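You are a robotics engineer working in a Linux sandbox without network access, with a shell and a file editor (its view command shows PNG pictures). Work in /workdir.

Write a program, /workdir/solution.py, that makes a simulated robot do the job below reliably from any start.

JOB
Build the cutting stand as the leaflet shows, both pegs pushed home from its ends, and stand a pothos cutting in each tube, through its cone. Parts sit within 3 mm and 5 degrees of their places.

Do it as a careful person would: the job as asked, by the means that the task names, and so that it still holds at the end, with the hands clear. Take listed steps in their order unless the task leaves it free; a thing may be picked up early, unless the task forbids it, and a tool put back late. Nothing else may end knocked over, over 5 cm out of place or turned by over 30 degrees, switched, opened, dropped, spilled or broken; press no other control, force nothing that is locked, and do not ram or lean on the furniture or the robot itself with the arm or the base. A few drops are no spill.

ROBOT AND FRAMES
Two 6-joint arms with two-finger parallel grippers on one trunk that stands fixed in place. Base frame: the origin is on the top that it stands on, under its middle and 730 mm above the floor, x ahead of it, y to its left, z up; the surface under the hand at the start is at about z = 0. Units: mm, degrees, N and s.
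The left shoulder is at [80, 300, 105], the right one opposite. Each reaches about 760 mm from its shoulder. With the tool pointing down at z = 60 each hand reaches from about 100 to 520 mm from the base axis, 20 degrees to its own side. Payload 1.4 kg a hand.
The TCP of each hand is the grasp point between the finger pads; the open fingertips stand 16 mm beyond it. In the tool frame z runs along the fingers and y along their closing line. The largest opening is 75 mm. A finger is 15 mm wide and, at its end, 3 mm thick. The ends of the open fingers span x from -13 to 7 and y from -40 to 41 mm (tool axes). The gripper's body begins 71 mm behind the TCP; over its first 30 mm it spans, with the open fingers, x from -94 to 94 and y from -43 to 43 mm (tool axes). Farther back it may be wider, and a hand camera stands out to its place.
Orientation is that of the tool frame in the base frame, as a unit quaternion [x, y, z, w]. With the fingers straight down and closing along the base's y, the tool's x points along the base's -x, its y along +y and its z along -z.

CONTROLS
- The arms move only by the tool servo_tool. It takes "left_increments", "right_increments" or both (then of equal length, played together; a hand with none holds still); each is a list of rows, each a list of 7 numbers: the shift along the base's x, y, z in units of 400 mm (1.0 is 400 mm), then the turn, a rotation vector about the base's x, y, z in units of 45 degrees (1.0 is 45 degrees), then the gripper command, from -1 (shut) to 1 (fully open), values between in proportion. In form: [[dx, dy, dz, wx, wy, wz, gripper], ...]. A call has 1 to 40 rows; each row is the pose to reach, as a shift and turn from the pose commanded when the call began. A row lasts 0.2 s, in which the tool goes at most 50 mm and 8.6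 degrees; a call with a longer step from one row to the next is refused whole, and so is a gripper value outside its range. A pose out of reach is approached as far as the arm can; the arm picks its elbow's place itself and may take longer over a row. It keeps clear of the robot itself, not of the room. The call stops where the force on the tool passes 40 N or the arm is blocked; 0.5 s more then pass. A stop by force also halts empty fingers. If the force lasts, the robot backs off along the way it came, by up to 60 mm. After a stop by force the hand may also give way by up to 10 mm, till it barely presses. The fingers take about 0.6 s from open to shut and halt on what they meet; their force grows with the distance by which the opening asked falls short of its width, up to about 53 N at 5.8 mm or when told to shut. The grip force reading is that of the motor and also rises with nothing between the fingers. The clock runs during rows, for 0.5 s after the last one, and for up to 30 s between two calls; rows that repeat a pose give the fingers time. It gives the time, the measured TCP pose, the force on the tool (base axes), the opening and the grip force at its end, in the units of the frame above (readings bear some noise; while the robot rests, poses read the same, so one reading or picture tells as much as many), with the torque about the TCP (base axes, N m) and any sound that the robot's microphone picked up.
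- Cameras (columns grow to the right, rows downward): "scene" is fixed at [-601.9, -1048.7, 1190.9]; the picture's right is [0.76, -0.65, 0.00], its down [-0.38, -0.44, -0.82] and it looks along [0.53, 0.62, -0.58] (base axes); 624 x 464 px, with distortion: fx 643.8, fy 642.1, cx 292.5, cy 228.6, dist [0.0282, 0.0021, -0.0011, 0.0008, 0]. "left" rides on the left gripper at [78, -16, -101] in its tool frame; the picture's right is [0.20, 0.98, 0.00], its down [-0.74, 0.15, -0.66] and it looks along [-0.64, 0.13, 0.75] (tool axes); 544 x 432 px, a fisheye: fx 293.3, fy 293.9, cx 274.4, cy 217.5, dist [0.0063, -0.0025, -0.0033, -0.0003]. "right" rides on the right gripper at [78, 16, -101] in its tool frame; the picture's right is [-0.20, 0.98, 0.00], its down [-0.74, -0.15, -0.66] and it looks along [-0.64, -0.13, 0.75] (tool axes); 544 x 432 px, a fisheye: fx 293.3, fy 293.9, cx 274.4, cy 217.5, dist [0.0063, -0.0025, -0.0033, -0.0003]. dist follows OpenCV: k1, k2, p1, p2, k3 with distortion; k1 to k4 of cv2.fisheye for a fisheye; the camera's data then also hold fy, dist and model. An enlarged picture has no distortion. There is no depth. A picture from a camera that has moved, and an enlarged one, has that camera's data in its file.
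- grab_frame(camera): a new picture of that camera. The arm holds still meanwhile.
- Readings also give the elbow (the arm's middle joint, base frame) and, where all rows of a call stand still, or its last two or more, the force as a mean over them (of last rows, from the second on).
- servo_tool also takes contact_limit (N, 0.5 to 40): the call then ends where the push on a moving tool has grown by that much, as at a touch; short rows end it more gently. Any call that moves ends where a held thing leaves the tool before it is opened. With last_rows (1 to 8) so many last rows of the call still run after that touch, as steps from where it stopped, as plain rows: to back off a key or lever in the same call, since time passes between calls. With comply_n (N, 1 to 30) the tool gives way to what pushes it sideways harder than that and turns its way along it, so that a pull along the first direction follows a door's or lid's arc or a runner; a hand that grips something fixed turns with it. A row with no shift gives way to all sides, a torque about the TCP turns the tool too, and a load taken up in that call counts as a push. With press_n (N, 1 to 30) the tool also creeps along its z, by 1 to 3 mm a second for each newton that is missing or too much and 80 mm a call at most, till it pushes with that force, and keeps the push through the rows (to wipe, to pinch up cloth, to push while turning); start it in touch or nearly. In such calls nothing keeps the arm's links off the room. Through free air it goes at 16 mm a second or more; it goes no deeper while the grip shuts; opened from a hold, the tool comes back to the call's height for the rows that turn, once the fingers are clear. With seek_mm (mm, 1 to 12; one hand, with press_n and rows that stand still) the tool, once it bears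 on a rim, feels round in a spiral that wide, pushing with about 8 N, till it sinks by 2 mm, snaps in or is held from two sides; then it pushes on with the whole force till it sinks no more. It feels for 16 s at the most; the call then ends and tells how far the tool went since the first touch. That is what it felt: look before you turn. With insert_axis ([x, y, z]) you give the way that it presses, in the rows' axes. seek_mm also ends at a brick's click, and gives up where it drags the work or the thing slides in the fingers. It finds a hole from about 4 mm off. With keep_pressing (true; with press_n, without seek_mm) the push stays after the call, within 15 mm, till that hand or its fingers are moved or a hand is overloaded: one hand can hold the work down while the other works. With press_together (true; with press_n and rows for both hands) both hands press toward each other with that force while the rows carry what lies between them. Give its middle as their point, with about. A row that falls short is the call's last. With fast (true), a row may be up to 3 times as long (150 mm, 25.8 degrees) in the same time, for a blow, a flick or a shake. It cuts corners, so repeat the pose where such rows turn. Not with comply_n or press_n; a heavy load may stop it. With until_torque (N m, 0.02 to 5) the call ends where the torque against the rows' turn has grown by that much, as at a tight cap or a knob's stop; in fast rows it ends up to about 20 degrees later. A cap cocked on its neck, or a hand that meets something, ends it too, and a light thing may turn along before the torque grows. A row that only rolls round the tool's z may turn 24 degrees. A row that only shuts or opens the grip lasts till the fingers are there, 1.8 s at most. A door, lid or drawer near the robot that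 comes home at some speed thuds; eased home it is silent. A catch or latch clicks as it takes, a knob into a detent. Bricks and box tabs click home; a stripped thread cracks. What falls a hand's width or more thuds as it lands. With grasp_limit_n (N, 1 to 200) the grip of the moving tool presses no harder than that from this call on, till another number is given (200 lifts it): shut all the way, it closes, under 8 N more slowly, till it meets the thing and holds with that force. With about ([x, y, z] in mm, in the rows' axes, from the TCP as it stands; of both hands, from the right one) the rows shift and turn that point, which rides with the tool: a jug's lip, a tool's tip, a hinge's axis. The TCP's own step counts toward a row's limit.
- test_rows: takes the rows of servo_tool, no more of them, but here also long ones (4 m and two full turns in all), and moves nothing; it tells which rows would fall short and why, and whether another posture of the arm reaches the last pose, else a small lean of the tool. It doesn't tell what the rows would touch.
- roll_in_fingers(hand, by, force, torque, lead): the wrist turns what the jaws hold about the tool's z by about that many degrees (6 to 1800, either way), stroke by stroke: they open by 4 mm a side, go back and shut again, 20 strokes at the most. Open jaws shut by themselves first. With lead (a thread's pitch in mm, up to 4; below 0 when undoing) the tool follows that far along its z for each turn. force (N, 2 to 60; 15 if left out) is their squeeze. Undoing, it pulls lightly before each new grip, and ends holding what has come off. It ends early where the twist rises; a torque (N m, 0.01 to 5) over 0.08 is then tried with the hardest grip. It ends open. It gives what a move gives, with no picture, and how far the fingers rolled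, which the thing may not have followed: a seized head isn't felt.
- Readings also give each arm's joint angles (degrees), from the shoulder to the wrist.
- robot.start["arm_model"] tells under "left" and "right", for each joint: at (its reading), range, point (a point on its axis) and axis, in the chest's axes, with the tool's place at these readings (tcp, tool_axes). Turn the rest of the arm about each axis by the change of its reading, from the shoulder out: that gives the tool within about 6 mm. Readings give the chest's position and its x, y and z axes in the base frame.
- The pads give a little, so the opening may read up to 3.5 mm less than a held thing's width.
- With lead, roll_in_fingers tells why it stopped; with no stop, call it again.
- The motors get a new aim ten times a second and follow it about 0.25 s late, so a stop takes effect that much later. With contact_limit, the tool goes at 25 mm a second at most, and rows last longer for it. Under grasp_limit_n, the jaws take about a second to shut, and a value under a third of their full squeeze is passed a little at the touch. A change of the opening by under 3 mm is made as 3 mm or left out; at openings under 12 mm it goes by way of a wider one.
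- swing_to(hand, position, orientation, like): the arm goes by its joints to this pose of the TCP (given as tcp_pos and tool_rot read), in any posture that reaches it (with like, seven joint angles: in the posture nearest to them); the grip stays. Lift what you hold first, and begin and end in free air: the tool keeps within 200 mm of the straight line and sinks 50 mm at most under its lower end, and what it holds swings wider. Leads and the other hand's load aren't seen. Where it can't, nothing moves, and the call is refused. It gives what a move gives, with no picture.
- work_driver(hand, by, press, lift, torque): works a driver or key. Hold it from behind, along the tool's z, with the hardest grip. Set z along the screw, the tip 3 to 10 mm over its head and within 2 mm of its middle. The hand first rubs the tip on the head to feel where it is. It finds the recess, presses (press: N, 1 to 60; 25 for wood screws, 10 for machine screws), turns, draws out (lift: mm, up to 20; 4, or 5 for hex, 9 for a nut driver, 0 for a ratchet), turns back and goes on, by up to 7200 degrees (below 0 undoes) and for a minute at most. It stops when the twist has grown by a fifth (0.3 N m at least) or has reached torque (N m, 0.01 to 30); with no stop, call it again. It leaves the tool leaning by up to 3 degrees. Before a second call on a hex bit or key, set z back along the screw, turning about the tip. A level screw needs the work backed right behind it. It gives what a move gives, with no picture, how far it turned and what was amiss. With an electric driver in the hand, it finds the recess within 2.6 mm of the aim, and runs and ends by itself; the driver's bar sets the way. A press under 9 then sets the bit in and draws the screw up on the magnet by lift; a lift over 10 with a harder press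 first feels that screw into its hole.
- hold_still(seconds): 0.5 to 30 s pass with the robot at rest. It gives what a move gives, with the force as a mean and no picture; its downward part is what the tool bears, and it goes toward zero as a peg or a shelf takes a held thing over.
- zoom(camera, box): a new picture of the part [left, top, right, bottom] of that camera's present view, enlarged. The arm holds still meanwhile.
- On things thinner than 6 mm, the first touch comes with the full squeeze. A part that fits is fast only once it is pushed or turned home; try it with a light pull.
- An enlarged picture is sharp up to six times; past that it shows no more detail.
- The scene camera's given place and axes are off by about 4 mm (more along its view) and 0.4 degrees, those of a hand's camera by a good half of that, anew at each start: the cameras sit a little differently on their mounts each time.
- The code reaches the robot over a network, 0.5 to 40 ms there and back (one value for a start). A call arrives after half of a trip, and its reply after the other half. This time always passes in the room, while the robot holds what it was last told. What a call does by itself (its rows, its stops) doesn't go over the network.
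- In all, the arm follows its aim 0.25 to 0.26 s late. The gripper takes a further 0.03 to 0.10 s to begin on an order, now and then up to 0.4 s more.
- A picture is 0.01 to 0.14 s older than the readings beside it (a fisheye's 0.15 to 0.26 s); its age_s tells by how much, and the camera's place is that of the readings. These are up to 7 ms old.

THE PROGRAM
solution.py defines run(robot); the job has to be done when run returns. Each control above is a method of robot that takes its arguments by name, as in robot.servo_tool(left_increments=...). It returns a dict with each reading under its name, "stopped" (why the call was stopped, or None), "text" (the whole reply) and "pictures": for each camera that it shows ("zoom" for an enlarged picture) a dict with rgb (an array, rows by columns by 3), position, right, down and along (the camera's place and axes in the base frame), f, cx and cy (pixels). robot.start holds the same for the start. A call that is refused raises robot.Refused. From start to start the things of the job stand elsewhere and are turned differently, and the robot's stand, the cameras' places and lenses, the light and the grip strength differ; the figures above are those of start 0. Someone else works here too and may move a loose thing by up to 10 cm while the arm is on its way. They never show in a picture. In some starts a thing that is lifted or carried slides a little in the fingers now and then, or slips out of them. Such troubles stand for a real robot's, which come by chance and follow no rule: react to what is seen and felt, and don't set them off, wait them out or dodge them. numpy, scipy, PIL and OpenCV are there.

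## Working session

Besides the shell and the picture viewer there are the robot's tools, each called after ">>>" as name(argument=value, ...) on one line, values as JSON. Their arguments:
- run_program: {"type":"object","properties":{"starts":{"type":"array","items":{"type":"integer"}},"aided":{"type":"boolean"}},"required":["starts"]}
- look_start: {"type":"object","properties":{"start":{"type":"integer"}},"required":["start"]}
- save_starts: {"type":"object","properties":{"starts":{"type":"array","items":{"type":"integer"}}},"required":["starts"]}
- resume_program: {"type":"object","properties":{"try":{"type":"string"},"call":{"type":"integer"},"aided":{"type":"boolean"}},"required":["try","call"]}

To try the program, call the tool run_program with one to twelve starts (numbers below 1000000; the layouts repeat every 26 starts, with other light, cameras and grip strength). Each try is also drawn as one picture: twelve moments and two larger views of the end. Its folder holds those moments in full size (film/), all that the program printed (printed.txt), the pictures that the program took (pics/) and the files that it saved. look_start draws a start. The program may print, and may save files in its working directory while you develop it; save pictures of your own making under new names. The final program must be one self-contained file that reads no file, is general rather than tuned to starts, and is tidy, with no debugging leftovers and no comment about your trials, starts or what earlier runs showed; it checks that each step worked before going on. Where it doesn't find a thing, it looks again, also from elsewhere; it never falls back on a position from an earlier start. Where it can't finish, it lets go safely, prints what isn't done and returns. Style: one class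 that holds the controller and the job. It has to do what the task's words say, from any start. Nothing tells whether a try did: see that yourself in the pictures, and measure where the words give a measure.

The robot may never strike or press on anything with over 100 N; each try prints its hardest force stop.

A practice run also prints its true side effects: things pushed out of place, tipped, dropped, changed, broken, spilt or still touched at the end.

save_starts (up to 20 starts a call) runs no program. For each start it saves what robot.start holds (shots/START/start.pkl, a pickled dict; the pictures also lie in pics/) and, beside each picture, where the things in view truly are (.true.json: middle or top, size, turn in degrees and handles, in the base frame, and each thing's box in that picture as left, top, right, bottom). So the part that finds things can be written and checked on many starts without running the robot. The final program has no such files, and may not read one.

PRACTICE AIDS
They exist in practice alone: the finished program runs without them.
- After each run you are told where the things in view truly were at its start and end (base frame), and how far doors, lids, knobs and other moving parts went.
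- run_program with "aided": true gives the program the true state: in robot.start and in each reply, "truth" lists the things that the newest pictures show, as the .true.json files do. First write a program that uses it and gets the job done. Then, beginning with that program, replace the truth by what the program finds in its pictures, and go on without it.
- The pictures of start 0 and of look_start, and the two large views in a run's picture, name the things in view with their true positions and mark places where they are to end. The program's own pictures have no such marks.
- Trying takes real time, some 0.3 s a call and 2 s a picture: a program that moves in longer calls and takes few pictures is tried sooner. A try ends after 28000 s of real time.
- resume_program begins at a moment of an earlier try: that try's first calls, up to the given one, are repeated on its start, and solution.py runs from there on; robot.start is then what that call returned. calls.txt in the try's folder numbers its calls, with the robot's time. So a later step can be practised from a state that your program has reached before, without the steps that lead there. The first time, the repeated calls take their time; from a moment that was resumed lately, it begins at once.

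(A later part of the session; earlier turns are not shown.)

```bash
cd /workdir; sed -n 1680,2010p core.py
```

```text
    def rests_for(self, thing):
        """The poses to let go of a thing in: the proper one, or else one that leaves it no worse than it lies."""
        kind, up = thing.kind, thing.T[2, :3]
        if kind == 'cutting':
            return [lying(thing.T)]
        rank = np.argmin([abs(R[2, 2] - up[2]) if len(GRIPS[kind][0].symmetry) > 1 else norm(R[2, :3] - up) for R in rests(kind)])
        topples = [(goal, on_origin(kind, R)) for R, goal in TOPPLES.get(kind, ()) if goal < rank]
        return [T for _, T in sorted(list(enumerate(rests(kind)[:rank + 1])) + topples, key=lambda option: option[0])]

    def plan_direct(self, thing, seat, ignored=()):
        def moves():
            for part in GRIPS[thing.kind]:
                takes = self.ways_to_take(thing, part, thing.T, ignored=ignored)
                yield self.best_move(thing, part, takes, self.ways_to_seat(thing, part, seat, takes, ignored), seat)

        return self.cheapest(moves())

    def plan_relay(self, thing, seat, ignored=()):
        """A move to a place from which a hand can take the thing to its seat."""
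        usual = GRIPS[thing.kind][0]
        leaves = self.ways_to_seat(thing, usual, seat, ignored=ignored)
        seater = min(SIDE, key=lambda hand: leaves[hand].cost.min())

        def moves():
            for part in GRIPS[thing.kind] if self.possible(leaves) else ():
                takes = self.ways_to_take(thing, part, thing.T, ignored=ignored)
                taker = min(SIDE, key=lambda hand: takes[hand].cost.min())
                near = (280, 180 * (SIDE[taker] + SIDE[seater]))
                for T in self.free_places(thing, self.rests_for(thing)[0], near) if self.possible(takes) else ():
                    first = self.best_move(thing, part, takes, self.ways_to_take(thing, part, T, takes, ignored))
                    second = first and self.best_move(thing, usual, self.ways_to_take(thing, usual, T, leaves, ignored), leaves)
                    if second:
                        first.cost = max(first.cost, second.cost) + 0.2 * min(first.cost, second.cost) + DETOUR
                        yield first

        return self.cheapest(moves(), FAIR_COST + DETOUR, 3)

    def places_for(self, thing, part, takes, rest, avoided=()):
        """A move that takes a thing to a roomy place away from the board."""
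        avoided = moved(SHAPES['board'].solids, self.board.T, 50) + list(avoided)
        places = self.free_places(thing, rest, (330, 1.3 * thing.T[1, 3]), avoided) if self.possible(takes) else ()
        return self.cheapest((self.best_move(thing, part, takes, self.ways_to_take(thing, part, T, takes)) for T in places), count=3)

    def plan_aside(self, thing, avoided=(), ignored=()):
        """A move that takes a thing elsewhere and puts it as nearly right as can be."""
        self.measured(thing)
        takes = [(part, self.ways_to_take(thing, part, thing.T, ignored=ignored)) for part in GRIPS[thing.kind]]
        moves = (self.cheapest(self.places_for(thing, part, ways, rest, avoided) for part, ways in takes) for rest in self.rests_for(thing))
        return next(filter(None, moves), None)

    def loose(self, *kinds):
        return [t for t in self.things if t.kind in kinds and t.seat is None]

    def gap(self, thing, solids):
        body = balls(self.solids([thing]), 5)
        return min((distance(s, body[:, :3]) - body[:, 3]).min() for s in solids)

    def lying_on(self, thing):
        """The loose cuttings that a thing would carry along if it were lifted."""
        swept = [s for z in range(10, 130, 6) for s in moved(self.solids([thing]), shift(z=z))]
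        return [t for t in self.loose('cutting') if t is not thing and self.gap(t, swept) < 2]

    def plan_clearing(self, thing, seat):
        """A move that takes another loose thing out of the way of this one."""
        others = [t for t in self.loose('peg', 'tube', 'cone', 'cutting') if t is not thing]
        move = self.cheapest(plan(thing, seat, others) for plan in (self.plan_direct, self.plan_relay)) or self.plan_aside(thing, (), others)
        if not move:
            return None
        poses = [T @ grip for end, grip in ((move.take, move.grip), (move.leave, move.turn @ move.grip))
                 for T in (*end.stations, shift(*end.way) @ end.stations[0])]
        lane = [s for a in self.solve(move.hand, np.array(poses)) for s in self.arm_solids(move.hand, a=a, opening=move.part.opening)]
        blockers = self.lying_on(thing) or sorted((t for t in others if self.gap(t, lane) < 8), key=lambda t: self.gap(t, lane))
        return self.cheapest(self.plan_aside(t, moved(lane, np.eye(4), 15)) for t in blockers if t.moves < MOST_MOVES)

    def next_move(self, kind, seats):
        """The most direct of the moves that bring a step forward."""
        things = sorted(self.loose(kind), key=lambda t: t.T[1, 3])
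        seats = sorted(seats, key=lambda seat: (self.board.T @ seat)[1, 3])
        order = sorted(np.ndindex(len(things), len(seats)), key=lambda p: (abs(p[0] - p[1]), things[p[0]].mishaps))
        pairs = [(things[i], seats[j]) for i, j in order]
        free = [(thing, seat) for thing, seat in pairs if not self.lying_on(thing)]

        def moves():
            yield from (self.measured(thing) and self.plan_direct(thing, seat) for thing, seat in free)
            yield from (self.measured(thing) and self.plan_relay(thing, seat) for thing, seat in free[:len(things)] if thing.moves < MOST_MOVES)
            yield from (self.measured(thing) and self.plan_clearing(thing, seat) for thing, seat in pairs[:len(things)])

        return (self.cheapest(self.plan_aside(cutting) for cutting in self.lying_on(self.board) if cutting.host is not self.board)
                or self.cheapest(moves()) or self.cheapest(self.plan_aside(thing) for thing in things if thing.moves < MOST_MOVES))

    # ------------------------------------------------------------ checking by eye

    def stand(self):
        return [self.board] + [t for t in self.things if t.seat is not None and t.kind != 'cutting']

    def free_seats(self, kind):
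        return [seat for seat in STEPS[kind] if not any(t.kind == kind and np.array_equal(t.seat, seat) for t in self.things)]

    def nearest_seat(self, thing):
        return min(self.free_seats(thing.kind), key=lambda seat: norm((self.board.T @ seat - thing.T)[:3, 3]))

    def offset(self, thing, seat):
        """How far a part is short of a seat, and how far beside the way into it."""
        way = ENTRIES[thing.kind]
        poses = inverse(self.board.T @ seat) @ thing.T @ GRIPS[thing.kind][0].symmetry
        off = min((apply(poses, way.foot) - way.foot) @ way.frame[:3, :3], key=lambda off: norm(off).max())
        return off[:, 2].max(), norm(off[:, :2]).max()

    def holder_of(self, thing):
        holders = [t for t in self.things if t.kind in ('rack', 'block') and t is not thing and thing.T[2, 2] > 0.9]
        return next((t for t in holders if distance(self.solids([t])[0], apply(thing.T, [(0, 0, 5)])) < -3), None)

    def host_of(self, thing):
        """The board, the rack or the block, if a part sticks in it."""
        if thing.kind in STEPS:
            way, (gap, aside) = ENTRIES[thing.kind], self.offset(thing, self.nearest_seat(thing))
            if -way.leeway[0] - 2 < gap < way.depth + (4 if thing.kind == 'peg' else -2) and aside < way.leeway[1] and thing.T[2, 2] > 0.95:
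                return self.board
        return self.holder_of(thing)

    def note(self, thing, T):
        """Notes a measured pose, and whether a part has reached its seat; a peg has only once it has been squeezed home."""
        self.put(thing, T)
        thing.lost, thing.host = False, self.host_of(thing)
        if thing.host is self.board and thing.kind != 'peg':
            self.accept(thing)

    def accept(self, thing):
        seat = self.nearest_seat(thing)
        if self.offset(thing, seat)[0] < ENTRIES[thing.kind].leeway[0]:
            thing.seat, thing.T = seat, thing.T if thing.kind == 'cutting' else self.board.T @ seat

    def round_seat(self, seat):
        """Points that span the stand near a seat."""
        top = corners(self.solids(self.stand()))[:, 2].max()
        return apply(self.board.T, grid(np.clip(seat[0, 3] + np.array([-110, 110]), -200, 200), (-48, 48), (24, top)))

    def sight(self, views, thing, T, doubt, spread=STANDING):
        """A fit for a thing that should be near T, together with what is fixed in it."""
        if thing.kind == 'cutting':
            maps = self.greens(views, thing)
            if thing.host is self.board:
                T = fit_standing_cutting(views, maps, self.board.T @ self.nearest_seat(thing), self.rng)[0]
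                return Record(T=T, share=green_share(views, maps, T) - 0.1)
            T, score = fit_lying_cutting(views, maps, T, doubt, self.rng)
            return Record(T=T, share=score - 0.1)
        members = [thing] + [t for t in self.known() if t.host is thing and t.seat is not None and t.kind not in ('tube', 'cutting')]
        form = joined([(SHAPES[t.kind], inverse(thing.T) @ t.T) for t in members]) if members[1:] else SHAPES[thing.kind]
        blockers = self.blockers(*members) + moved(self.solids([t for t in self.things if t.lost and t.host is thing]), np.eye(4), 2)
        if thing.host is self.board and spread is not FALLEN:
            way, seat = ENTRIES[thing.kind], self.board.T @ self.nearest_seat(thing)
            found = locate_along(views, form, seat, (seat @ way.frame)[:3, 2] * way.depth, 8 * (thing.kind == 'tube'), blockers)
        else:
            aligned = spread is STANDING and (thing.host or thing.kind == 'plate' and len(views) == 1)
            found = locate(views, form, T, doubt, LOOSE if aligned else spread, blockers)
        found.share *= min(found.count / 25, 1)
        if thing.kind in WARMTHS and not thing.host and warmth(views, form, found.T, blockers) < WARMTHS[thing.kind]:
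            found.share /= 2
        if found.T[2, 2] < 0.9 and self.sunk(thing, found.T):
            found.share /= 2
        return found

    def sunk(self, thing, T):
        """Whether a thing at T would lie partly inside the table or another thing."""
        body = balls(moved(SHAPES[thing.kind].solids, T), 5)
        solids = [s for t in self.known(thing) if t.kind != 'cutting' and t.host is not thing for s in self.solids([t])[:1]]
        return min([(body[:, 2] - body[:, 3]).min() + 3] + [(distance(s, body[:, :3]) - body[:, 3]).min() for s in solids]) < -5.5

    def find_stand(self, views, doubt=5):
        """Notes where exactly the stand stands, if the views show it."""
        found = self.sight(views, self.board, flat(*self.board.T[:2, 3], yaw_of(self.board.T)), doubt)
        seen = found.share > 0.5 and found.count > 60
        if seen:
            self.put(self.board, found.T)
        return seen

    def find_again(self, hand, thing):
        """Looks at a thing from where the hand is and notes where exactly it stands, if it is there."""
        if thing.host is self.board:
            self.find_stand([self.look(hand, self.round_seat(self.nearest_seat(thing)))])
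        view = self.look(hand, corners(self.solids([thing])), 18)
        if thing.kind == 'cutting':
            if thing.views:
                T = self.sight(thing.views + [view, view], thing, thing.T, 1.5).T
                thing.T = T @ turn('z', -untwist(inverse(thing.T) @ T)[5])
            return bool(thing.views) and greenness([view], self.greens([view], thing), thing.T[None])[0] > 0.4
        found = self.sight([view], thing, thing.T, 7)
        seen = found.share > (0.35 if norm((found.T - thing.T)[:3, 3]) < 4 and thing.kind in ('tube', 'cone') else 0.45)
        if seen:
            self.note(thing, found.T)
        return seen

    def look_closely(self, thing, poses, album=None):
        """Looks from several sides whether a thing is near one of the poses, and notes it there; the album keeps the views."""
        points, in_stand = corners(moved(SHAPES[thing.kind].solids, poses[0])), thing.host is self.board
        if in_stand:
            points = np.vstack([points, self.round_seat(self.nearest_seat(thing))[1::2]])
        views = self.close_views(points, 4 if thing.kind == 'cutting' else 3, self.blockers(thing), 35 if in_stand else 50)
        if not views:
            return False
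        if album is not None:
            album += views
        if in_stand:
            self.find_stand(views)
        fits = [self.sight(views, thing, T, 5 if thing.kind == 'cutting' else 12) for T in poses]
        best = max(fits, key=lambda found: found.share)
        if thing.kind in STEPS and thing.kind != 'cutting' and best.share < 0.75:
            best = max([best] + [self.sight(views, thing, T, 12, FALLEN) for T in poses], key=lambda found: found.share - 0.1 * (found is not best))
        if best.share > (0.5 if thing.kind in STEPS else INVENTORY[thing.kind][2]):
            thing.views = views if thing.kind == 'cutting' else None
            self.note(thing, best.T)
        return not thing.lost

    def measured(self, thing):
        """Measures a lying cutting from close by, unless that has been done."""
        if thing.kind == 'cutting' and not thing.views:
            thing.lost = True
            if not self.look_closely(thing, [thing.T]):
                raise RuntimeError('a cutting is not where it was')
        return True

    def search(self, thing, views, region):
        """Looks closely at the places where the views may show a thing, standing or fallen over, on the table or on another thing."""
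        tops = {round(SHAPES[t.kind].level + t.T[2, 3]) for t in self.known() if t.kind in ('board', 'rack', 'block', 'rail')
                and self.gap(thing, moved(self.solids([t]), shift(z=-t.T[2, 3]))) < 50}
        small = thing.kind in TUMBLES
        guesses = [found for base in {0} | (tops if small else set()) for rest in [None] + rests(thing.kind)[1:]
                   for found in self.guesses(thing.kind, views, region, 1, rest, base) if found.share > 0.3]
        guesses = [found.T for found in sorted(guesses, key=lambda found: -found.share)]
        for _ in range(3):
            middles = [apply(T, SHAPES[thing.kind].solids[0].T[:3, 3]) for T in guesses]
            near = [norm(middle - middles[0]) < 35 for middle in middles]
            if guesses and self.look_closely(thing, [T for T, close in zip(guesses, near) if close][:5]):
                return True
            guesses = [T for T, close in zip(guesses, near) if not close]
        return False

    def find_lost(self, thing):
        """Looks for a thing that is not as expected: at its place, where its host has got to, round that place, then all over the table."""
        self.begin_search()
        views = []
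        if self.look_closely(thing, [thing.T], views):
            return
        host, thing.host = thing.host, None
        if host:
            host.lost, before = True, host.T
            self.find_lost(host)
            thing.T = host.T @ inverse(before) @ thing.T
            if norm((host.T - before)[:3, 3]) > 6 and self.look_closely(thing, [thing.T]):
                return
        body = corners(self.solids([thing]))[:, :2]
        for reach, count in ((130, 7), (260, 9), (2000, 25), (2000, 15)):
            region = np.maximum(body.min(0) - reach, TABLE[0]) // CELL * CELL, np.minimum(body.max(0) + reach, TABLE[1])
            views += self.scan(region, count, views)
            if self.search(thing, views, region):
                return
        raise RuntimeError(f'the {thing.kind} cannot be found')

    def sight_cutting_in_hand(self, hand, views, spread):
        """The held cutting's pose in the tool frame, and how well the views bear that out."""
        thing, tool = self.arms[hand].held, self.tool(hand)
        pivot = axes(np.cross(tool[:3, 1], thing.T[:3, 2]), tool[:3, 1], thing.T[:3, 2], tool[:3, 3])
        maps = self.greens(views, thing)
        T = fit_cutting(views, maps, thing.T, pivot, np.array(spread), self.rng)[0]
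        return Record(T=inverse(tool) @ T, share=green_share(views, maps, T) - 0.15)

    def note_grip(self, hand, found):
        arm = self.arms[hand]
        if found.share > 0.45:
            arm.grip, arm.held.T = found.T, self.tool(hand) @ found.T
        return found.share > 0.45

    def check_grip(self, hand):
        """Looks at what the hand holds and notes how it sits between the fingers; of a cutting, this tells only that it is there."""
        arm, tool = self.arms[hand], self.tool(hand)
        thing, form, blockers = arm.held, SHAPES[arm.held.kind], self.blockers(arm.held)
        body, spread = corners(self.solids([thing])), HELD.get(thing.kind, SLIDING)
        view = self.look(hand, body, 12)
        if thing.kind == 'cutting':
            return self.sight_cutting_in_hand(hand, [view], (1, 0.5, 4, 0.5, 10, 12)).share > 0.45
        fits = [locate_held(view, form, tool, arm.grip, 6, spread, blockers)]
        if fits[0].share < 0.7:
            view = self.look(hand, np.vstack([body, body - (0, 0, 50)]), 20)
            for slid in (0, 18, 36, 54):
                grip = shift(*-slid * tool[2, :3] * (1, 0, 1)) @ arm.grip
                fits.append(locate_held(view, form, tool, grip, 13, spread, blockers))
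                fits[-1].share -= 0.04 + slid / 600
                if min(distance(s, np.zeros((1, 3))) for s in moved(form.solids, fits[-1].T)) > 16:
                    fits.pop()
        return self.note_grip(hand, max(fits, key=lambda found: found.share))

    def witness_grip(self, hand, views):
        """Notes how a thing sits between the fingers, as the other hand's views show it."""
        thing = self.arms[hand].held
        if thing.kind == 'cutting':
            return any(self.note_grip(hand, self.sight_cutting_in_hand(hand, views, spread)) for spread in ((3, 3, 4, 3, 7, 14), (4, 4, 14, 5, 25, 50)))
        found = locate(views, SHAPES[thing.kind], thing.T, 6, SEATED, self.blockers(thing))
        return self.note_grip(hand, Record(T=inverse(self.tool(hand)) @ found.T, share=found.share * min(found.count / 40, 1)))

    def sight_seat(self, move, witnessed):
        """Measures the held part and the stand; where that is asked or the hand's own camera cannot see both, the other hand's does."""
        hand, kind, way = move.hand, move.thing.kind, ENTRIES[move.thing.kind]
        lookout = self.board.T @ way.lookout @ inverse(self.board.T) @ self.tool(hand, self.aim_at_seat(move, way.depth + 12))
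        self.go_to(hand, lookout)
        self.settle(hand, lookout, tries=1)
        gripped = kind != 'cutting' and self.check_grip(hand)
        if gripped and not witnessed and self.find_stand([self.look(hand, self.round_seat(move.seat))]):
            return
        points = np.vstack([corners(self.solids([move.thing])), self.round_seat(move.seat)[1::2]])
        for _ in range(2):
            views = self.close_views(points, 3, self.blockers(move.thing), 35)
            if not views:
                raise RuntimeError(f'the other hand cannot look at the {kind}')
            gripped, stands = self.witness_grip(hand, views) or gripped, self.find_stand(views)
            if gripped and stands:
                break
        self.park(OTHER[hand])
        if not stands:
            self.board.lost = True
            raise RuntimeError('the stand is not where it was')
        if not gripped:
            raise RuntimeError(f'the {kind} cannot be seen in the hand')

    # ------------------------------------------------------------ handling

    def hover(self, move, T):
        """Brings the open hand to where it begins its way to a grip at T."""
        self.set_fingers(move.hand, move.part.opening)
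        self.go_to(move.hand, shift(*move.take.way) @ T)
        self.settle(move.hand, shift(*move.take.way) @ T, tries=1)
```

```bash
cd /workdir; sed -n 2010,2302p core.py; cat dev.py dev_b.py
```

```text
    def close_in(self, move, T):
        """Takes the open fingers round a thing; fingertips that belong on the table are set down on it."""
        hand, way = move.hand, unit(move.take.way)
        lowest = apply(T, hand_balls(hand, move.part.opening)[:, :3])[:, 2].min()
        for back, tolerance in ((20, 1.2), (7 if lowest < 2 else 0, 1.0)):
            self.glide(hand, shift(*back * way) @ T, 30)
            self.settle(hand, shift(*back * way) @ T, tolerance, tries=3)
        if lowest < 2:
            self.glide(hand, shift(z=-lowest - 2) @ T, 12)

    def holds(self, move):
        return self.arms[move.hand].opening > 1.5 and self.reply[move.hand + '_finger_force'] > 0.6

    def holds_well(self, move):
        return self.holds(move) and -4.5 < self.arms[move.hand].opening - move.part.width < 2.5

    def pinch(self, hand):
        """Closes the fingers lightly on a stem.

        Under a force limit, the first touch would come with the full squeeze. So an opening just short of the stem's width is
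        asked for, as often as it takes for the fingers to stop where they hold it.
        """
        for count in range(24):
            self.set_fingers(hand, 4.7 if count < 8 else 4.4, grasp_limit_n=200)
            force = self.reply[hand + '_finger_force']
            if force > np.interp(count, (7, 15), (3, 1.8)) or force < 0.6 and self.arms[hand].opening < 4.6:
                return
            self.set_fingers(hand, self.rng.uniform(8.5, 12))

    def take(self, move):
        hand, thing, part, arm = move.hand, move.thing, move.part, self.arms[move.hand]
        self.hover(move, thing.T @ move.grip)
        if not self.find_again(hand, thing):
            thing.lost = True
            raise RuntimeError(f'the {thing.kind} is not where it was')
        if thing.seat is not None:
            return
        thing.lost = True
        self.close_in(move, thing.T @ move.grip)
        self.pinch(hand) if thing.kind == 'cutting' else self.set_fingers(hand, 0, grasp_limit_n=part.force)
        if not self.holds_well(move):
            self.let_go(hand, part.opening, move.take.way)
            raise RuntimeError(f'the fingers missed the {thing.kind}')
        off = untwist(inverse(self.tool(hand)) @ thing.T @ move.grip) * (1, 0, 1, 0, 1, 0)
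        arm.held, arm.move, arm.grip = thing, move, twist(off) @ inverse(move.grip)
        thing.host, thing.views, thing.lost = None, None, False
        self.glide(hand, move.take.stations[-1] @ inverse(move.take.stations[0]) @ self.tool(hand))
        if not (self.check_grip(hand) or self.holds_well(move)):
            self.lose(hand)

    def let_go(self, hand, opening, way):
        self.arms[hand].held = None
        self.command(hand, np.tile(self.arms[hand].read, (2, 1)))
        self.set_fingers(hand, opening)
        self.glide(hand, shift(*way) @ self.tool(hand))
        self.settle(hand, self.tool(hand), tries=1)

    def release(self, move, T):
        """Lets go of a thing that should now rest at T, and looks whether it does."""
        thing = move.thing
        thing.T, thing.lost, thing.host = T, True, None if move.seat is None else self.board
        self.let_go(move.hand, move.part.opening, move.leave.way)
        if thing.kind != 'cutting':
            self.find_again(move.hand, thing)
            thing.lost |= move.seat is not None and thing.seat is None and thing.kind != 'peg'

    def to_tool(self, move):
        """The tool's pose in the frame of the place that the held thing is to take; a cutting may take it with any roll."""
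        T = move.turn @ inverse(self.arms[move.hand].grip)
        return turn('z', -untwist(T @ inverse(move.turn @ move.grip))[5]) @ T if move.thing.kind == 'cutting' else T

    def set_down(self, move):
        hand, place = move.hand, move.leave.stations[0]
        self.go_to(hand, move.leave.stations[-1] @ self.to_tool(move))
        self.check_grip(hand)
        T = place @ self.to_tool(move)
        self.glide(hand, shift(z=12) @ T)
        self.settle(hand, shift(z=12) @ T, 2)
        self.glide(hand, shift(z=-2) @ T, 15)
        move.thing.moves += 1
        self.release(move, toppled(move.thing.kind, place) @ move.turn)

    def put_away(self, hand):
        """Sets down a thing that could not be brought to where it was meant to go; if nowhere else, then where it came from."""
        arm = self.arms[hand]
        move, thing = arm.move, arm.held
        self.back_out(move)
        part = Record(**{**vars(move.part), 'grips': inverse(arm.grip)[None], 'cost': np.zeros(1), 'symmetry': np.eye(4)[None]})
        takes = {h: Record(cost=np.array([0 if h == hand else np.inf]), turn=np.eye(4)[None], way=[move.take.way], stations=move.take.stations)
                 for h in SIDE}
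        thing.T = move.take.stations[0].copy()
        moves = (self.places_for(thing, part, takes, rest) for rest in self.rests_for(thing))
        arm.move = next(filter(None, moves), Record(**{**vars(move), 'leave': move.take, 'turn': np.eye(4), 'seat': None}))
        self.set_down(arm.move)

    # ------------------------------------------------------------ fitting

    def aim_at_seat(self, move, gap, x=0.0, y=0.0, tilt=0.0, push_x=0.0, push_y=0.0, push=0.0):
        """The postures for the held part so far short of its seat, with its foot so far aside, so tilted and so pushed.

        x and y run away from the wrist. A part that is deep in its hole swings about the rim.
        """
        kind, way, to_tool = move.thing.kind, ENTRIES[move.thing.kind], self.to_tool(move)
        sx, sy = np.where((inverse(way.frame) @ move.turn @ move.grip)[:2, 2] < 0, -1, 1)
        swing = np.degrees((way.depth - gap > 45) / np.maximum(way.depth - gap, 1))
        aside = shift(sx * x, sy * y) @ turn('y', sx * (way.tilt[0] * tilt - swing * x)) @ turn('x', sy * (swing * y - way.tilt[1] * tilt))
        force = np.stack(np.broadcast_arrays(sx * push_x, sy * push_y, -push), -1) @ (self.board.T @ move.seat @ way.frame)[:3, :3].T
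        poses = self.before_seat(kind, move.seat, gap, aside) @ to_tool
        return self.pressing(move.hand, poses, apply(inverse(to_tool), way.foot).mean(0), force)

    def left_to_go(self, move):
        return self.offset(move.thing, move.seat)[0]

    def line_up(self, move, *aim):
        """Brings the held part, in free air, exactly before its seat."""
        self.follow(move.hand, self.aim_at_seat(move, *np.transpose([aim])), 40)
        foot = apply(inverse(self.to_tool(move)), ENTRIES[move.thing.kind].foot)
        self.settle(move.hand, self.tool(move.hand, self.aim_at_seat(move, *aim)), 1.2, foot)

    def feel_in(self, move, error):
        """Sets the held part on the rim of its seat and slides it to where it drops in."""
        hand, way = move.hand, ENTRIES[move.thing.kind]
        rim, (x, y) = way.depth, way.slides[0, :2] + error
        self.line_up(move, rim + 10, x, y, 1)
        path = [(rim + 10, x, y, 1, 0, 0, 0), (rim - 1, x, y, 1, 0, 0, 0)]
        for gap, (dx, dy, push_x, push_y) in zip(np.linspace(rim - 1, rim - 3, len(way.slides)), way.slides):
            path.append((gap, dx + error[0], dy + error[1], 1, push_x, push_y, way.push))
        path.append((rim - 6, 0, 0, 0.3, 0, 0, way.push / 2))
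        self.follow(hand, self.aim_at_seat(move, *np.transpose(path)), way.speed)
        self.wiggle(hand, self.aim_at_seat(move, rim - 7, push=way.push / 2))
        return self.left_to_go(move) < rim - 4

    def push_in(self, move):
        """Works a part that has found its seat in all the way, with more force where it sticks."""
        hand, kind, way = move.hand, move.thing.kind, ENTRIES[move.thing.kind]
        gaps = np.linspace(way.depth - 7, way.last, int(np.ceil((way.depth - 7 - way.last) / 20)) + 1)
        for start, goal in zip(gaps, gaps[1:]):
            self.wiggle(hand, self.aim_at_seat(move, np.linspace(start, goal, len(GENTLE))))
            for push in way.push * np.array([1, 2]):
                if self.left_to_go(move) > goal + (4 if goal > way.last else 1.5) or (goal == 0 and push == way.push):
                    self.wiggle(hand, self.aim_at_seat(move, max(goal, self.left_to_go(move) - 3), push=push))
            if kind == 'rail':
                self.check_grip(hand)
        return self.left_to_go(move) < {'rail': 10, 'peg': 23}.get(kind, 3)

    def stir(self, move, goal):
        """Stirs a round part, under a light push, until it has sunk as far as the goal."""
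        way = ENTRIES[move.thing.kind]
        for k in range(13):
            x, y = min(k * 1.5, 2 + k / 4) * np.array([np.cos(1.3 * k), np.sin(1.3 * k)])
            self.wiggle(move.hand, self.aim_at_seat(move, max(goal, self.left_to_go(move) - 3), x, y, 0, x / 6, y / 6, way.push), GENTLE[5:])
            if self.left_to_go(move) < goal + way.leeway[0] - 0.5:
                return True
        return False

    def lower_in(self, move, error):
        """Lowers a round part into its seat. A tube that is through the rail is never drawn back, as it could lift the rail."""
        hand, way, tube = move.hand, ENTRIES[move.thing.kind], move.thing.kind == 'tube'
        gaps = [way.depth + 8] + [way.depth - 8] * tube + [way.last]
        self.line_up(move, gaps[0], *error)
        for start, goal in zip(gaps, gaps[1:]):
            self.follow(hand, self.aim_at_seat(move, np.linspace(start, goal, 8)), 25)
            if not self.stir(move, goal) and not (tube and self.left_to_go(move) < way.depth - 20):
                return False
        self.wiggle(hand, self.aim_at_seat(move, max(way.last, self.left_to_go(move) - 3), push=way.push / 2), GENTLE[7:])
        return True

    def back_out(self, move):
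        """Draws the held part out of its seat, if it is in or at it."""
        if move.seat is not None:
            (gap, aside), hover = self.offset(move.thing, move.seat), ENTRIES[move.thing.kind].depth + 12
            if gap < hover - 3 and aside < 40:
                out = (self.board.T @ move.seat @ ENTRIES[move.thing.kind].frame)[:3, 2]
                self.glide(move.hand, shift(*(hover - gap) * out) @ self.tool(move.hand), 25)

    def mount(self, move):
        kind, way = move.thing.kind, ENTRIES[move.thing.kind]
        for attempt in range(8):
            self.sight_seat(move, kind == 'rail' or attempt % 3 == 2)
            error = self.rng.normal(size=2) * min(attempt / 2, 1.2)
            if self.feel_in(move, error) and self.push_in(move) if len(way.slides) else self.lower_in(move, error):
                return self.release(move, self.before_seat(kind, move.seat, self.left_to_go(move) if kind == 'peg' else 0) @ move.turn)
            self.back_out(move)
        raise RuntimeError(f'the {kind} does not go into its seat')

    def stir_home(self, tube):
        """Takes hold of a tube that stands in its hole but beside its dimple, and stirs it in."""
        move = self.plan_direct(tube, self.nearest_seat(tube))
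        if not move:
            raise RuntimeError('no hand can stir the tube home')
        move.take.stations = move.take.stations[:1]
        tube.mishaps += 1
        self.take(move)
        if self.arms[move.hand].held:
            self.stir(move, 0)
            self.wiggle(move.hand, self.aim_at_seat(move, 0), GENTLE[7:])
            self.release(move, self.board.T @ move.seat @ move.turn)

    def squeeze_home(self, peg):
        """Squeezes a peg that sticks in its hole; the opening of the fingers tells whether its head has met the upright."""
        seat = self.nearest_seat(peg)
        stations = (self.board.T @ seat)[None]
        ways = {hand: self.access(hand, peg, SQUEEZE, stations, SQUEEZE.symmetry, usable, self.stand()) for hand, usable in self.usable(SQUEEZE).items()}
        move = self.best_move(peg, SQUEEZE, ways, ways)
        if not move:
            raise RuntimeError('no hand can squeeze the peg home')
        hand, way = move.hand, unit(move.take.way)
        self.hover(move, self.board.T @ seat @ move.grip)
        self.find_stand([self.look(hand, self.round_seat(seat))])
        T, peg.lost = self.board.T @ seat @ shift(x=min(20 - self.offset(peg, seat)[0], 0)) @ move.grip, True
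        self.glide(hand, shift(*8 * way) @ T)
        self.settle(hand, shift(*8 * way) @ T, 1.0)
        self.wiggle(hand, self.reach(hand, shift(*np.outer(way, np.linspace(8, 0, len(GENTLE)))) @ T))
        self.set_fingers(hand, 0, grasp_limit_n=200)
        self.set_fingers(hand, 0)
        home = abs(self.arms[hand].opening - SQUEEZE.width) < 1
        self.let_go(hand, SQUEEZE.opening, move.take.way)
        if not self.find_again(hand, peg):
            self.find_lost(peg)
        if home and peg.host is self.board:
            self.accept(peg)
        if peg.seat is None:
            peg.mishaps += 1
            raise RuntimeError('the peg is not home yet')

    # ------------------------------------------------------------ the job

    def advance(self, kind):
        """Does the next thing that a step needs."""
        holding, lost = [hand for hand in SIDE if self.arms[hand].held], [t for t in self.things if t.lost]
        if holding:
            return self.put_away(holding[0])
        if not self.board:
            return self.survey()
        if lost:
            return self.find_lost(lost[0])
        if not self.loose(kind):
            return self.take_stock()
        self.searching = False
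        for thing in self.loose('peg', 'tube'):
            if thing.host is self.board:
                return self.squeeze_home(thing) if thing.kind == 'peg' else self.stir_home(thing)
        move = self.next_move(kind, self.free_seats(kind))
        if not move:
            raise RuntimeError(f'no {kind} can be brought to its seat')
        move.thing.mishaps += 1
        self.take(move)
        if self.arms[move.hand].held:
            self.set_down(move) if move.seat is None else self.mount(move)
        move.thing.mishaps -= 1

    def step(self, kind):
        """Works at a step until all its seats are filled; False if troubles do not end."""
        troubles = 0
        for _ in range(12 * len(STEPS[kind]) + 20):
            if not self.free_seats(kind) or troubles > 6 + 2 * len(STEPS[kind]):
                break
            try:
                self.advance(kind)
            except Exception as trouble:
                troubles += 1
                print(f'{kind}: {trouble}')
        return not self.free_seats(kind)

    def lay_down(self, hand):
        """Lowers what the hand holds until it bears on something, and lets go."""
        arm = self.arms[hand]
        a = self.solve(hand, shift(z=-np.arange(0, 600, 4)) @ self.tool(hand))
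        a = a[:np.cumprod(self.slack(hand, a) > -1).sum()]
        gaps = self.clearance(hand, a, self.obstacles(hand), load=self.load(hand))
        self.follow(hand, a[:np.cumprod(gaps > 0).sum() + 1], 30)
        self.let_go(hand, arm.move.part.opening, (0, 0, HOVER))

    def finish(self):
        """Frees the hands and takes them clear of everything."""
        for hand, arm in self.arms.items():
            for action in (self.put_away, self.lay_down, self.park):
                try:
                    if arm.held or action == self.park:
                        action(hand)
                except Exception as trouble:
                    print(trouble)

    def work(self):
        done = all(self.step(kind) for kind in STEPS)
        self.finish()
        left = [f'{len(self.free_seats(kind))} x {kind}' for kind in STEPS if self.free_seats(kind)]
        print('The stand is built and the cuttings stand in it.' if done else 'Not done: ' + ', '.join(left))


def run(robot):
    Builder(robot).work()

import sys, pickle, time, glob, re, traceback
np.set_printoptions(precision=1, suppress=True, linewidth=200)
LOG = open('log.txt', 'w', buffering=1); T0 = time.time()
START = int(re.search(r'start(\d+)', os.getcwd()).group(1)) if 'start' in os.getcwd() else -1
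def log(*a): print(f'[{R.n} {time.time()-T0:.0f}s]', *a, file=LOG)
class Spy:
    def __init__(s, r): s.r, s.n, s.start, s.Refused, s.t = r, 0, r.start, r.Refused, r.start['time_s']
    def __getattr__(s, k):
        def f(**kw):
            try: rep = getattr(s.r, k)(**kw)
            except s.Refused as x: log('REFUSED', k, x, kw); raise
            s.n += 1; before, s.t = s.t, rep.get('time_s', s.t)
            if k == 'servo_tool' and not rep.get('stopped') and s.t - before < 0.2 * len(next(iter(kw.values()))): log('REPLY SHORT', rep['text'])
            if rep.get('stopped') or 'press_n' in kw or 'sound' in rep: log('REPLY', k, 'tcp', rep.get('left_tcp_pos'), rep.get('right_tcp_pos'), {a: v for a, v in kw.items() if 'incr' not in a}, rep.get('stopped'), [l for l in rep['text'].split('\n') if not re.match(r'(left|right|chest|time_s)', l)])
            return rep
        return f
def checkpoint(b, tag):
    b.take_reply(b.robot.hold_still(seconds=0.5))
    pickle.dump((R.n, {k: v for k, v in b.__dict__.items() if k not in ('robot', 'scan')}), open(f'/workdir/state/{START}_{R.t:.1f}.pkl', 'wb'))
    log('CHECKPOINT', tag, 'call', R.n, f'{START}_{R.t:.1f}')
def fmt(T): return f'({T[0,3]:.1f},{T[1,3]:.1f},{T[2,3]:.1f} yaw {yaw_of(T):.1f} tilt {np.degrees(np.arccos(min(1,T[2,2]))):.1f})'
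PIC = [0]
def save(view, items, tag):
    im = np.ascontiguousarray((view.image // 64).astype(np.uint8))
    for form, T, bl in items:
        if form is SHAPES['cutting']: cv2.polylines(im, [pixels(view, apply(inverse(view.C) @ T, CUTTING_OUTLINE)).astype(np.int32)], False, (255, 0, 0), 1); continue
        for p in visible_edges(view, form, T, bl, 7)[1]: cv2.circle(im, (int(p[0]*16+.5), int(p[1]*16+.5)), 12, (255, 0, 0), -1, cv2.LINE_AA, 4)
    u = view.C[2, :2]; im = np.ascontiguousarray(np.rot90(im, int(np.round(np.arctan2(u[0], -u[1]) / np.pi * 2)) % 4))
    PIC[0] += 1; cv2.putText(im, f'{PIC[0]} c{R.n} {tag}', (4, 20), 0, .7, (255, 255, 0), 2)
    cv2.imwrite(f'v{PIC[0]:03d}_{tag.split()[0]}.jpg', im[..., ::-1])
def keep(tag, views, *args):
    V = [Record(**{**v.__dict__, 'image': cv2.imencode('.jpg', (v.image // 64).astype(np.uint8), [1, 97])[1]}) for v in views]
    pickle.dump((tag, R.n, V, args), open(f'k{PIC[0]:03d}.pkl', 'wb'))
_bf = best_fit
def best_fit(views, form, T, poses, scores, spread, blockers=()):
    r = _bf(views, form, T, poses, scores, spread, blockers)
    caller = sys._getframe(1).f_code.co_name
    if caller in ('locate', 'locate_along'):
        name = next((k for k, v in SHAPES.items() if v is form), 'stand')
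        if 0 < len(views) < 5:
            for v in views: save(v, [(form, r.T, blockers)], f'{name} {r.share:.2f}')
            keep(caller, views, form if name == 'stand' else name, T, spread, blockers, r.T)
        log(caller, name, len(views), f'pic {PIC[0]} share {r.share:.2f} n {r.count}', 'moved', untwist(inverse(T) @ r.T), fmt(r.T))
    return r
_held = locate_held
def locate_held(view, form, tool, grip, doubt, spread, blockers):
    r = _held(view, form, tool, grip, doubt, spread, blockers); save(view, [(form, tool @ r.T, blockers)], f'held {r.share:.2f}')
    keep('held', [view], next(k for k, v in SHAPES.items() if v is form), tool, grip, doubt, blockers, r.T)
    log('held', f'pic {PIC[0]} share {r.share:.2f} n {r.count}', 'slid', untwist(r.T @ inverse(grip)))
    return r
def wrap(name, show):
    f = getattr(Builder, name)
    def g(self, *a, **k):
        r = f(self, *a, **k); m = show(self, r, *a, **k)
        if m is not None: log(name, m)
        return r
    setattr(Builder, name, g)
wrap('settle', lambda b, r, h, T, tolerance=.7, points=((0, 0, 0),), **k: f'{r} {(apply(b.tool(h), points) - apply(T, points)).ravel()} rot {untwist(b.tool(h) @ inverse(T))[3:]}')
LAST = [None]
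def once(m):
    if m != LAST[0]: LAST[0] = m; return m
wrap('left_to_go', lambda b, r, m: once(f'{r:.1f} {untwist(inverse(b.board.T @ m.seat) @ m.thing.T @ inverse(m.turn))} F {b.reply[m.hand + "_contact_force"]} w {b.arms[m.hand].opening}'))
for name in ('set_down', 'mount'): wrap(name, lambda b, r, m: f'=== {m.thing.kind}{m.thing.serial} ' + st(b, m.thing))
def st(b, t): return f"{'SEATED' if t.seat is not None else 'LOST' if t.lost else 'loose'} host {t.host and t.host.kind} {fmt(t.T)}"
for name in ('find_lost', 'squeeze_home'): wrap(name, lambda b, r, t, *a: f'=== {t.kind}{t.serial} ' + st(b, t))
wrap('offset', lambda b, r, t, s: f'{t.kind}{t.serial} gap {r[0]:.1f} aside {r[1]:.1f}' if sys._getframe(2).f_code.co_name == 'host_of' and r[1] < 40 else None)
class Abort(BaseException): pass
TROUBLES = []; MAXTROUBLE = 8; MAXTIME = 4300
_adv = Builder.advance
def advance(self, kind):
    if self.board: checkpoint(self, kind)
    if time.time() - T0 > MAXTIME: print('abort: time'); raise Abort
    try: return _adv(self, kind)
    except (RuntimeError, R.Refused) as x:
        log('=== TROUBLE', x, [f.name for f in traceback.extract_tb(x.__traceback__)][2:]); TROUBLES.append(str(x))
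        if len(TROUBLES) >= MAXTROUBLE or TROUBLES.count(str(x)) >= 4: print('abort:', TROUBLES); raise Abort
        raise
    except Exception: log(traceback.format_exc()); print('crash', traceback.format_exc().splitlines()[-1]); raise Abort
Builder.advance = advance
_take = Builder.take
def take(self, m): log(f'=== take {m.thing.kind}{m.thing.serial} ' + desc(self, m)); return _take(self, m)
Builder.take = take
_fc = fit_cutting
def fit_cutting(views, maps, T, pivot, spread, rng, lying=False):
    r = _fc(views, maps, T, pivot, spread, rng, lying)
    if len(views) < 8:
        for v in views[-1:] if len(views) > 4 else views: save(v, [(SHAPES['cutting'], r[0], [])], f'cutting {r[1]:.2f}')
        keep('cutting', views, T, pivot, spread, r)
        log('fit_cutting', len(views), f'pic {PIC[0]} score {r[1]:.2f}', untwist(inverse(pivot) @ r[0] @ inverse(T) @ pivot), fmt(r[0]))
    return r
wrap('set_fingers', lambda b, r, h, o, **k: f'{h} {o} -> {b.arms[h].opening} force {b.reply[h + "_finger_force"]}')
wrap('go', lambda b, r, h, a: None if r else f'FAILED {h} {a}')
def desc(b, m):
    G = m.grip; T = m.thing.T @ G; f = [i for i, p in enumerate(GRIPS[m.thing.kind]) if p is m.part]
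    return f"{fmt(m.thing.T)} {m.hand}{f} cost {m.cost:.1f} {'seat %.0f' % m.seat[0,3] if m.seat is not None else 'RELAY ' + fmt(m.leave.stations[0])} tcp {G[:3,3].round()} lean {np.degrees(np.arccos(-G[2,2])):.0f} a {b.solve(m.hand,T).round()}"
def chart(b, views):
    c = overhead(views, 8, TABLE, [])
    im = np.clip(np.exp(c[..., :1] + c[..., 1:2] * np.array([.5, 0, -.5]) + c[..., 2:3] * np.array([-.3, .7, -.3])) * 1.6, 0, 255).astype(np.uint8)
    for t in b.things:
        for s in moved(SHAPES[t.kind].solids, t.T):
            cv2.polylines(im, [cv2.convexHull(((corners([s])[:, :2] - TABLE[0]) / CELL)[:, ::-1].astype(np.int32))], True, (255, 0, 0), 1)
    cv2.imwrite('map.png', im[::-1, ::-1, ::-1])
def begin(robot):
    global R
    R = Spy(robot)
    if robot.start['time_s'] < 1: return Builder(R)
    else:
        b = Builder.__new__(Builder); b.robot = R
        f = min(glob.glob(f'/workdir/state/{START}_*.pkl'), key=lambda f: abs(float(f[:-4].split('_')[-1]) - R.t))
        R.n, d = pickle.load(open(f, 'rb')); b.__dict__.update(d); log('resumed', f, R.t)
    return b
_stock = Builder.take_stock
def take_stock(b):
    V = []; sc = b.scan
    def scan(*a): v = sc(*a); V.extend(v); log('scan', len(v), [k for k in INVENTORY if b.missing(k)]); return v
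    b.scan = scan
    try: _stock(b)
    finally: del b.scan
    chart(b, V); keep('survey', V); os.rename(f'k{PIC[0]:03d}.pkl', 'survey.pkl')
    for t in b.things: log(t.serial, t.kind, fmt(t.T))
    log('=== missing', [k for k in INVENTORY if b.missing(k)], 'cpu', time.process_time())
Builder.take_stock = take_stock
_search = Builder.search
def search(b, thing, views, region):
    PIC[0] += 1; keep('search', views, thing.serial, region); log('search', f'k{PIC[0]:03d}', len(views), region); return _search(b, thing, views, region)
Builder.search = search
_gs = green_share
def green_share(views, maps, T):
    r = _gs(views, maps, T); log('green_share', f'{r:.2f} marks', int(green_marks(views, maps, T[None])[1][0] @ CUTTING_MARKS[:, 3].clip(0))); return r
_wa = warmth
def warmth(views, form, T, blockers):
    r = _wa(views, form, T, blockers); log('warmth', f'{r:.2f}'); return r
def run(robot):
    b = begin(robot)
    try:
        b.work()
        log('=== END', [k for k in STEPS if b.free_seats(k)], 'sim', R.t, 'cpu', time.process_time())
    except Abort: pass
```

```bash
cd /workdir/tmp; cat cs.py; cat ps.py; cat why.py; cat pl.py
```

```text
import re,glob,sys
from ds import *
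for f in sorted(sum([glob.glob(f'/workdir/runs/{r}_*/log.txt') for r in sys.argv[1:]],[])):
    L=open(f).read().split('\n')
    I=[i for i,l in enumerate(L) if '=== take' in l]+[len(L)]
    for i,j in zip(I,I[1:]):
        if 'take cutting' not in L[i]: continue
        m=re.search(r'\[(\d+) .*tilt ([\d.]+)\) (\w+)\[(\d)\].*tcp \[(.*?)\] lean (\d+) a \[(.*?)\]',L[i])
        tcp=np.array(m[5].split(),float);a=np.array(m[7].split(),float);T=frames(shift(60,300*SIDE[m[3]]),a)[-1]
        B=L[i:j];P=[re.search(r'-> ([\d.]+) force ([\d.]+)',l).groups() for l in B if re.search(r'set_fingers \w+ 4\.[47] ',l)]
        tr=[l.split('TROUBLE')[1].split('[')[0][:34] for l in B if 'TROUBLE' in l]
        low=apply(T,hand_balls(m[3],22)[:,:3])[:,2].min()
        print(f.split('/')[3][:3]+'/'+f.split('start')[1][:3],m[1],f'tilt {float(m[2]):.0f} f{m[4]} d{norm(tcp[:2])/np.sin(np.radians(float(m[6]))):.0f} L{m[6]} cl{np.degrees(np.arcsin(abs(T[2,1]))):.0f} pitch{np.degrees(np.arccos(-T[2,2])):.0f} z{T[2,3]:.0f} n{len(P)}',P[-1] if P else '',tr[:1] or '')
import re,glob,sys
for f in sorted(sum([glob.glob(f'/workdir/runs/{r}*/log.txt') for r in sys.argv[1:]],[])):
    L=open(f).read().split('\n')
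    I=[i for i,l in enumerate(L) if '=== take' in l]+[len(L)]
    for i,j in zip(I,I[1:]):
        if 'take cutting' not in L[i]: continue
        B=L[i:j];P=[re.search(r'-> ([\d.]+) force ([\d.]+)',l).groups() for l in B if re.search(r'set_fingers \w+ 4\.[47] ',l)]
        tr=[l.split('TROUBLE')[1].split('[')[0][:24] for l in B if 'TROUBLE' in l]
        m=re.search(r'\[(\d+) .*take (\w+).*tilt ([\d.]+)\)',L[i])
        print(f.split('start')[1][:3],m[1],m[2][7:],'t'+m[3][:2],' '.join(f'{a}/{b}' for a,b in P),tr[:1] or '')
from pl import *
from collections import Counter
def why(b,t,part,T=None,turns=None,hands=SIDE,rise=(0,)):
    T=t.T if T is None else T;turns=part.symmetry if turns is None else turns
    g,k=grid(np.arange(len(part.grips)),np.arange(len(turns))).T
    for h in hands:
      for r in rise:
        P=shift(z=r)@T@turns[k]@part.grips[g];a=b.solve(h,P);s=b.slack(h,a)
        f=hand_balls(h,part.opening);low=apply(P,f[:,:3])[...,2].min(1)
        i=np.flatnonzero((s>1.5)&(low>-.3))
        if not len(i): print('  ',h,r,'no reach; best slack',s[low>-.3].max().round(1) if (low>-.3).any() else None, a[np.argmax(np.where(low>-.3,s,-999))].round(),'reachable but low',low[s>1.5].max().round(1) if (s>1.5).any() else None);continue
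        groups=[(f'{o.kind}{o.serial}',b.solids([o])) for o in b.things if o is not t]+[('room',b.room),('arm',moved(b.arm_solids(OTHER[h],a=parked(OTHER[h])),np.eye(4),8))]
        i=i[::len(i)//300+1]
        G=np.array([b.clearance(h,a[i],S,part.opening,floor=-50,far=20) for _,S in groups]);fl=b.clearance(h,a[i],[],part.opening,far=20);sf=b.clearance(h,a[i],[],part.opening,floor=-50,far=20)
        G=np.vstack([sf,G,fl+2]);names=['self']+[n for n,_ in groups]+['floor']
        o=np.argsort(-G.min(0))[:3]
        print('  ',h,r,len(i),'reach; ok',(G.min(0)>3).sum(),[(names[G[:,j].argmin()],round(G[:,j].min(),1),'lean',round(np.degrees(np.arccos(-part.grips[g[i[j]]][2,2]))),'at',part.grips[g[i[j]]][:3,3].round().tolist()) for j in o])
def case(n,serial,strip=(),rise=(0,)):
    b=state(n);t=[t for t in b.things if t.serial==serial][0]
    b.things=[o for o in b.things if o is t or o.kind not in strip]
    print(n,t.kind,serial,t.T[:3,3].round(),'z',t.T[:3,2].round(2),'yaw',yaw_of(t.T).round(),'lying_on',[o.serial for o in b.lying_on(t)])
    for p in GRIPS[t.kind]: why(b,t,p,turns=turn('z', [(np.degrees(np.arctan2(t.T[2, 1], t.T[2, 0])) + 7.5) % 15 - 7.5]) if t.kind=='cutting' else None,rise=rise,hands=SIDE)
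    return b,t
if __name__=='__main__':
    S=('tube','cone','peg','rail','upright','plate')
    for n,s in ((2,21),(2,23),(4,21),(8,21),(20,21),(20,22),(22,20),(22,21),(22,23),(23,21),(24,21),(24,22),(6,15)): case(n,s,S)
    for n,s in ((3,10),(13,14),(16,11),(15,7),(18,10),(0,15)): case(n,s)
import time,os
os.environ['OMP_NUM_THREADS']='1'
from ds import *
np.set_printoptions(precision=1)
def state(n):
    F=[f'/workdir/tmp/st/{n}.pkl'] if '_' not in str(n) else glob.glob(f'/workdir/state/{n}*')
    b=Builder.__new__(Builder);b.__dict__.update(pickle.load(open(F[0],'rb'))[1]);b.measured=lambda t:True;b.searching=False
    for t in b.things:
        t.moves=getattr(t,'moves',0);t.lost=getattr(t,'lost',False)
        if t.kind=='cutting': t.T=shift(z=max(2.7-apply(t.T,CUTTING_OUTLINE[:2])[:,2].min(),0))@t.T
    if not hasattr(b,'tabletop'): b.tabletop=np.vstack([grid((60,),(-330,330)),corners(b.solids(b.things))[:,:2]])
    for a in b.arms.values(): a.bearing=np.zeros(6)
    return b
def desc(b,m):
    if m is None: return 'NONE'
    G=m.grip;f=[i for i,p in enumerate(GRIPS[m.thing.kind]) if p is m.part][0]
    return f"{m.thing.kind[:3]}{m.thing.serial}({m.thing.T[0,3]:.0f},{m.thing.T[1,3]:.0f}) {m.hand[0]}{f} c{m.cost:.0f} L{np.degrees(np.arccos(-G[2,2])):.0f}"+('' if m.seat is not None else '>({:.0f},{:.0f})'.format(*m.leave.stations[0][:2,3]))
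def draw_map(b,name='/workdir/tmp/o.png',k=1):
    im=np.full((800*k,1600*k,3),255,np.uint8)
    def px(P): return np.c_[(800-P[:,1])*k,(760-P[:,0])*k].astype(np.int32)
    for a in b.arms.values(): cv2.circle(im,tuple(px(a.foot[None,:3,3])[0].tolist()),50*k,(0,0,0),1)
    for t in b.things:
        for s in b.solids([t]): cv2.polylines(im,[cv2.convexHull(px(corners([s])))],True,(0,140,0) if t.kind=='cutting' else (0,0,200),1)
        cv2.putText(im,f'{t.kind[:2]}{t.serial}',tuple(px(t.T[None,:3,3])[0].tolist()),0,.5*k,(200,0,0))
    if name: cv2.imwrite(name,im)
    return im
def simulate(n,verbose=False,b=None):
    b=b or state(n);t0=time.time();out=[];worst=0
    for kind,seats in STEPS.items():
        for it in range(len(seats)+8):
            free=b.free_seats(kind)
            if not free or not b.loose(kind): break
            t1=time.time();m=b.next_move(kind,free);worst=max(worst,time.time()-t1)
            if not m: pickle.dump((0,{k:v for k,v in b.__dict__.items() if k!='measured'}),open(f'/workdir/tmp/st/{n}s.pkl','wb'));return out+[f'STUCK {kind} '+str([(t.serial,t.T[:3,3].round().tolist()) for t in b.loose(kind)])],b
            if verbose or m.seat is None or m.cost>FAIR_COST: out.append(desc(b,m))
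            t=m.thing
            if m.seat is None:
                t.T=shift(*b.rng.normal(size=2)*2,-2.3*(t.kind=='cutting'))@m.leave.stations[0]@m.turn;t.host=None;t.moves+=1
            else:
                t.T=b.board.T@m.seat@m.turn;t.seat=m.seat;t.host=b.board
                if kind=='cutting': t.T=t.T@shift(z=92)@turn('x',-7)@shift(z=-92)
        else: return out+['LOOP '+kind],b
    return out+[f'ok {time.time()-t0:.0f}s worst {worst:.0f}s'],b
if __name__=='__main__':
    for n in sys.argv[1:]:
        if n!='-v': print(n,' | '.join(simulate(n,'-v' in sys.argv)[0]),flush=True)
```

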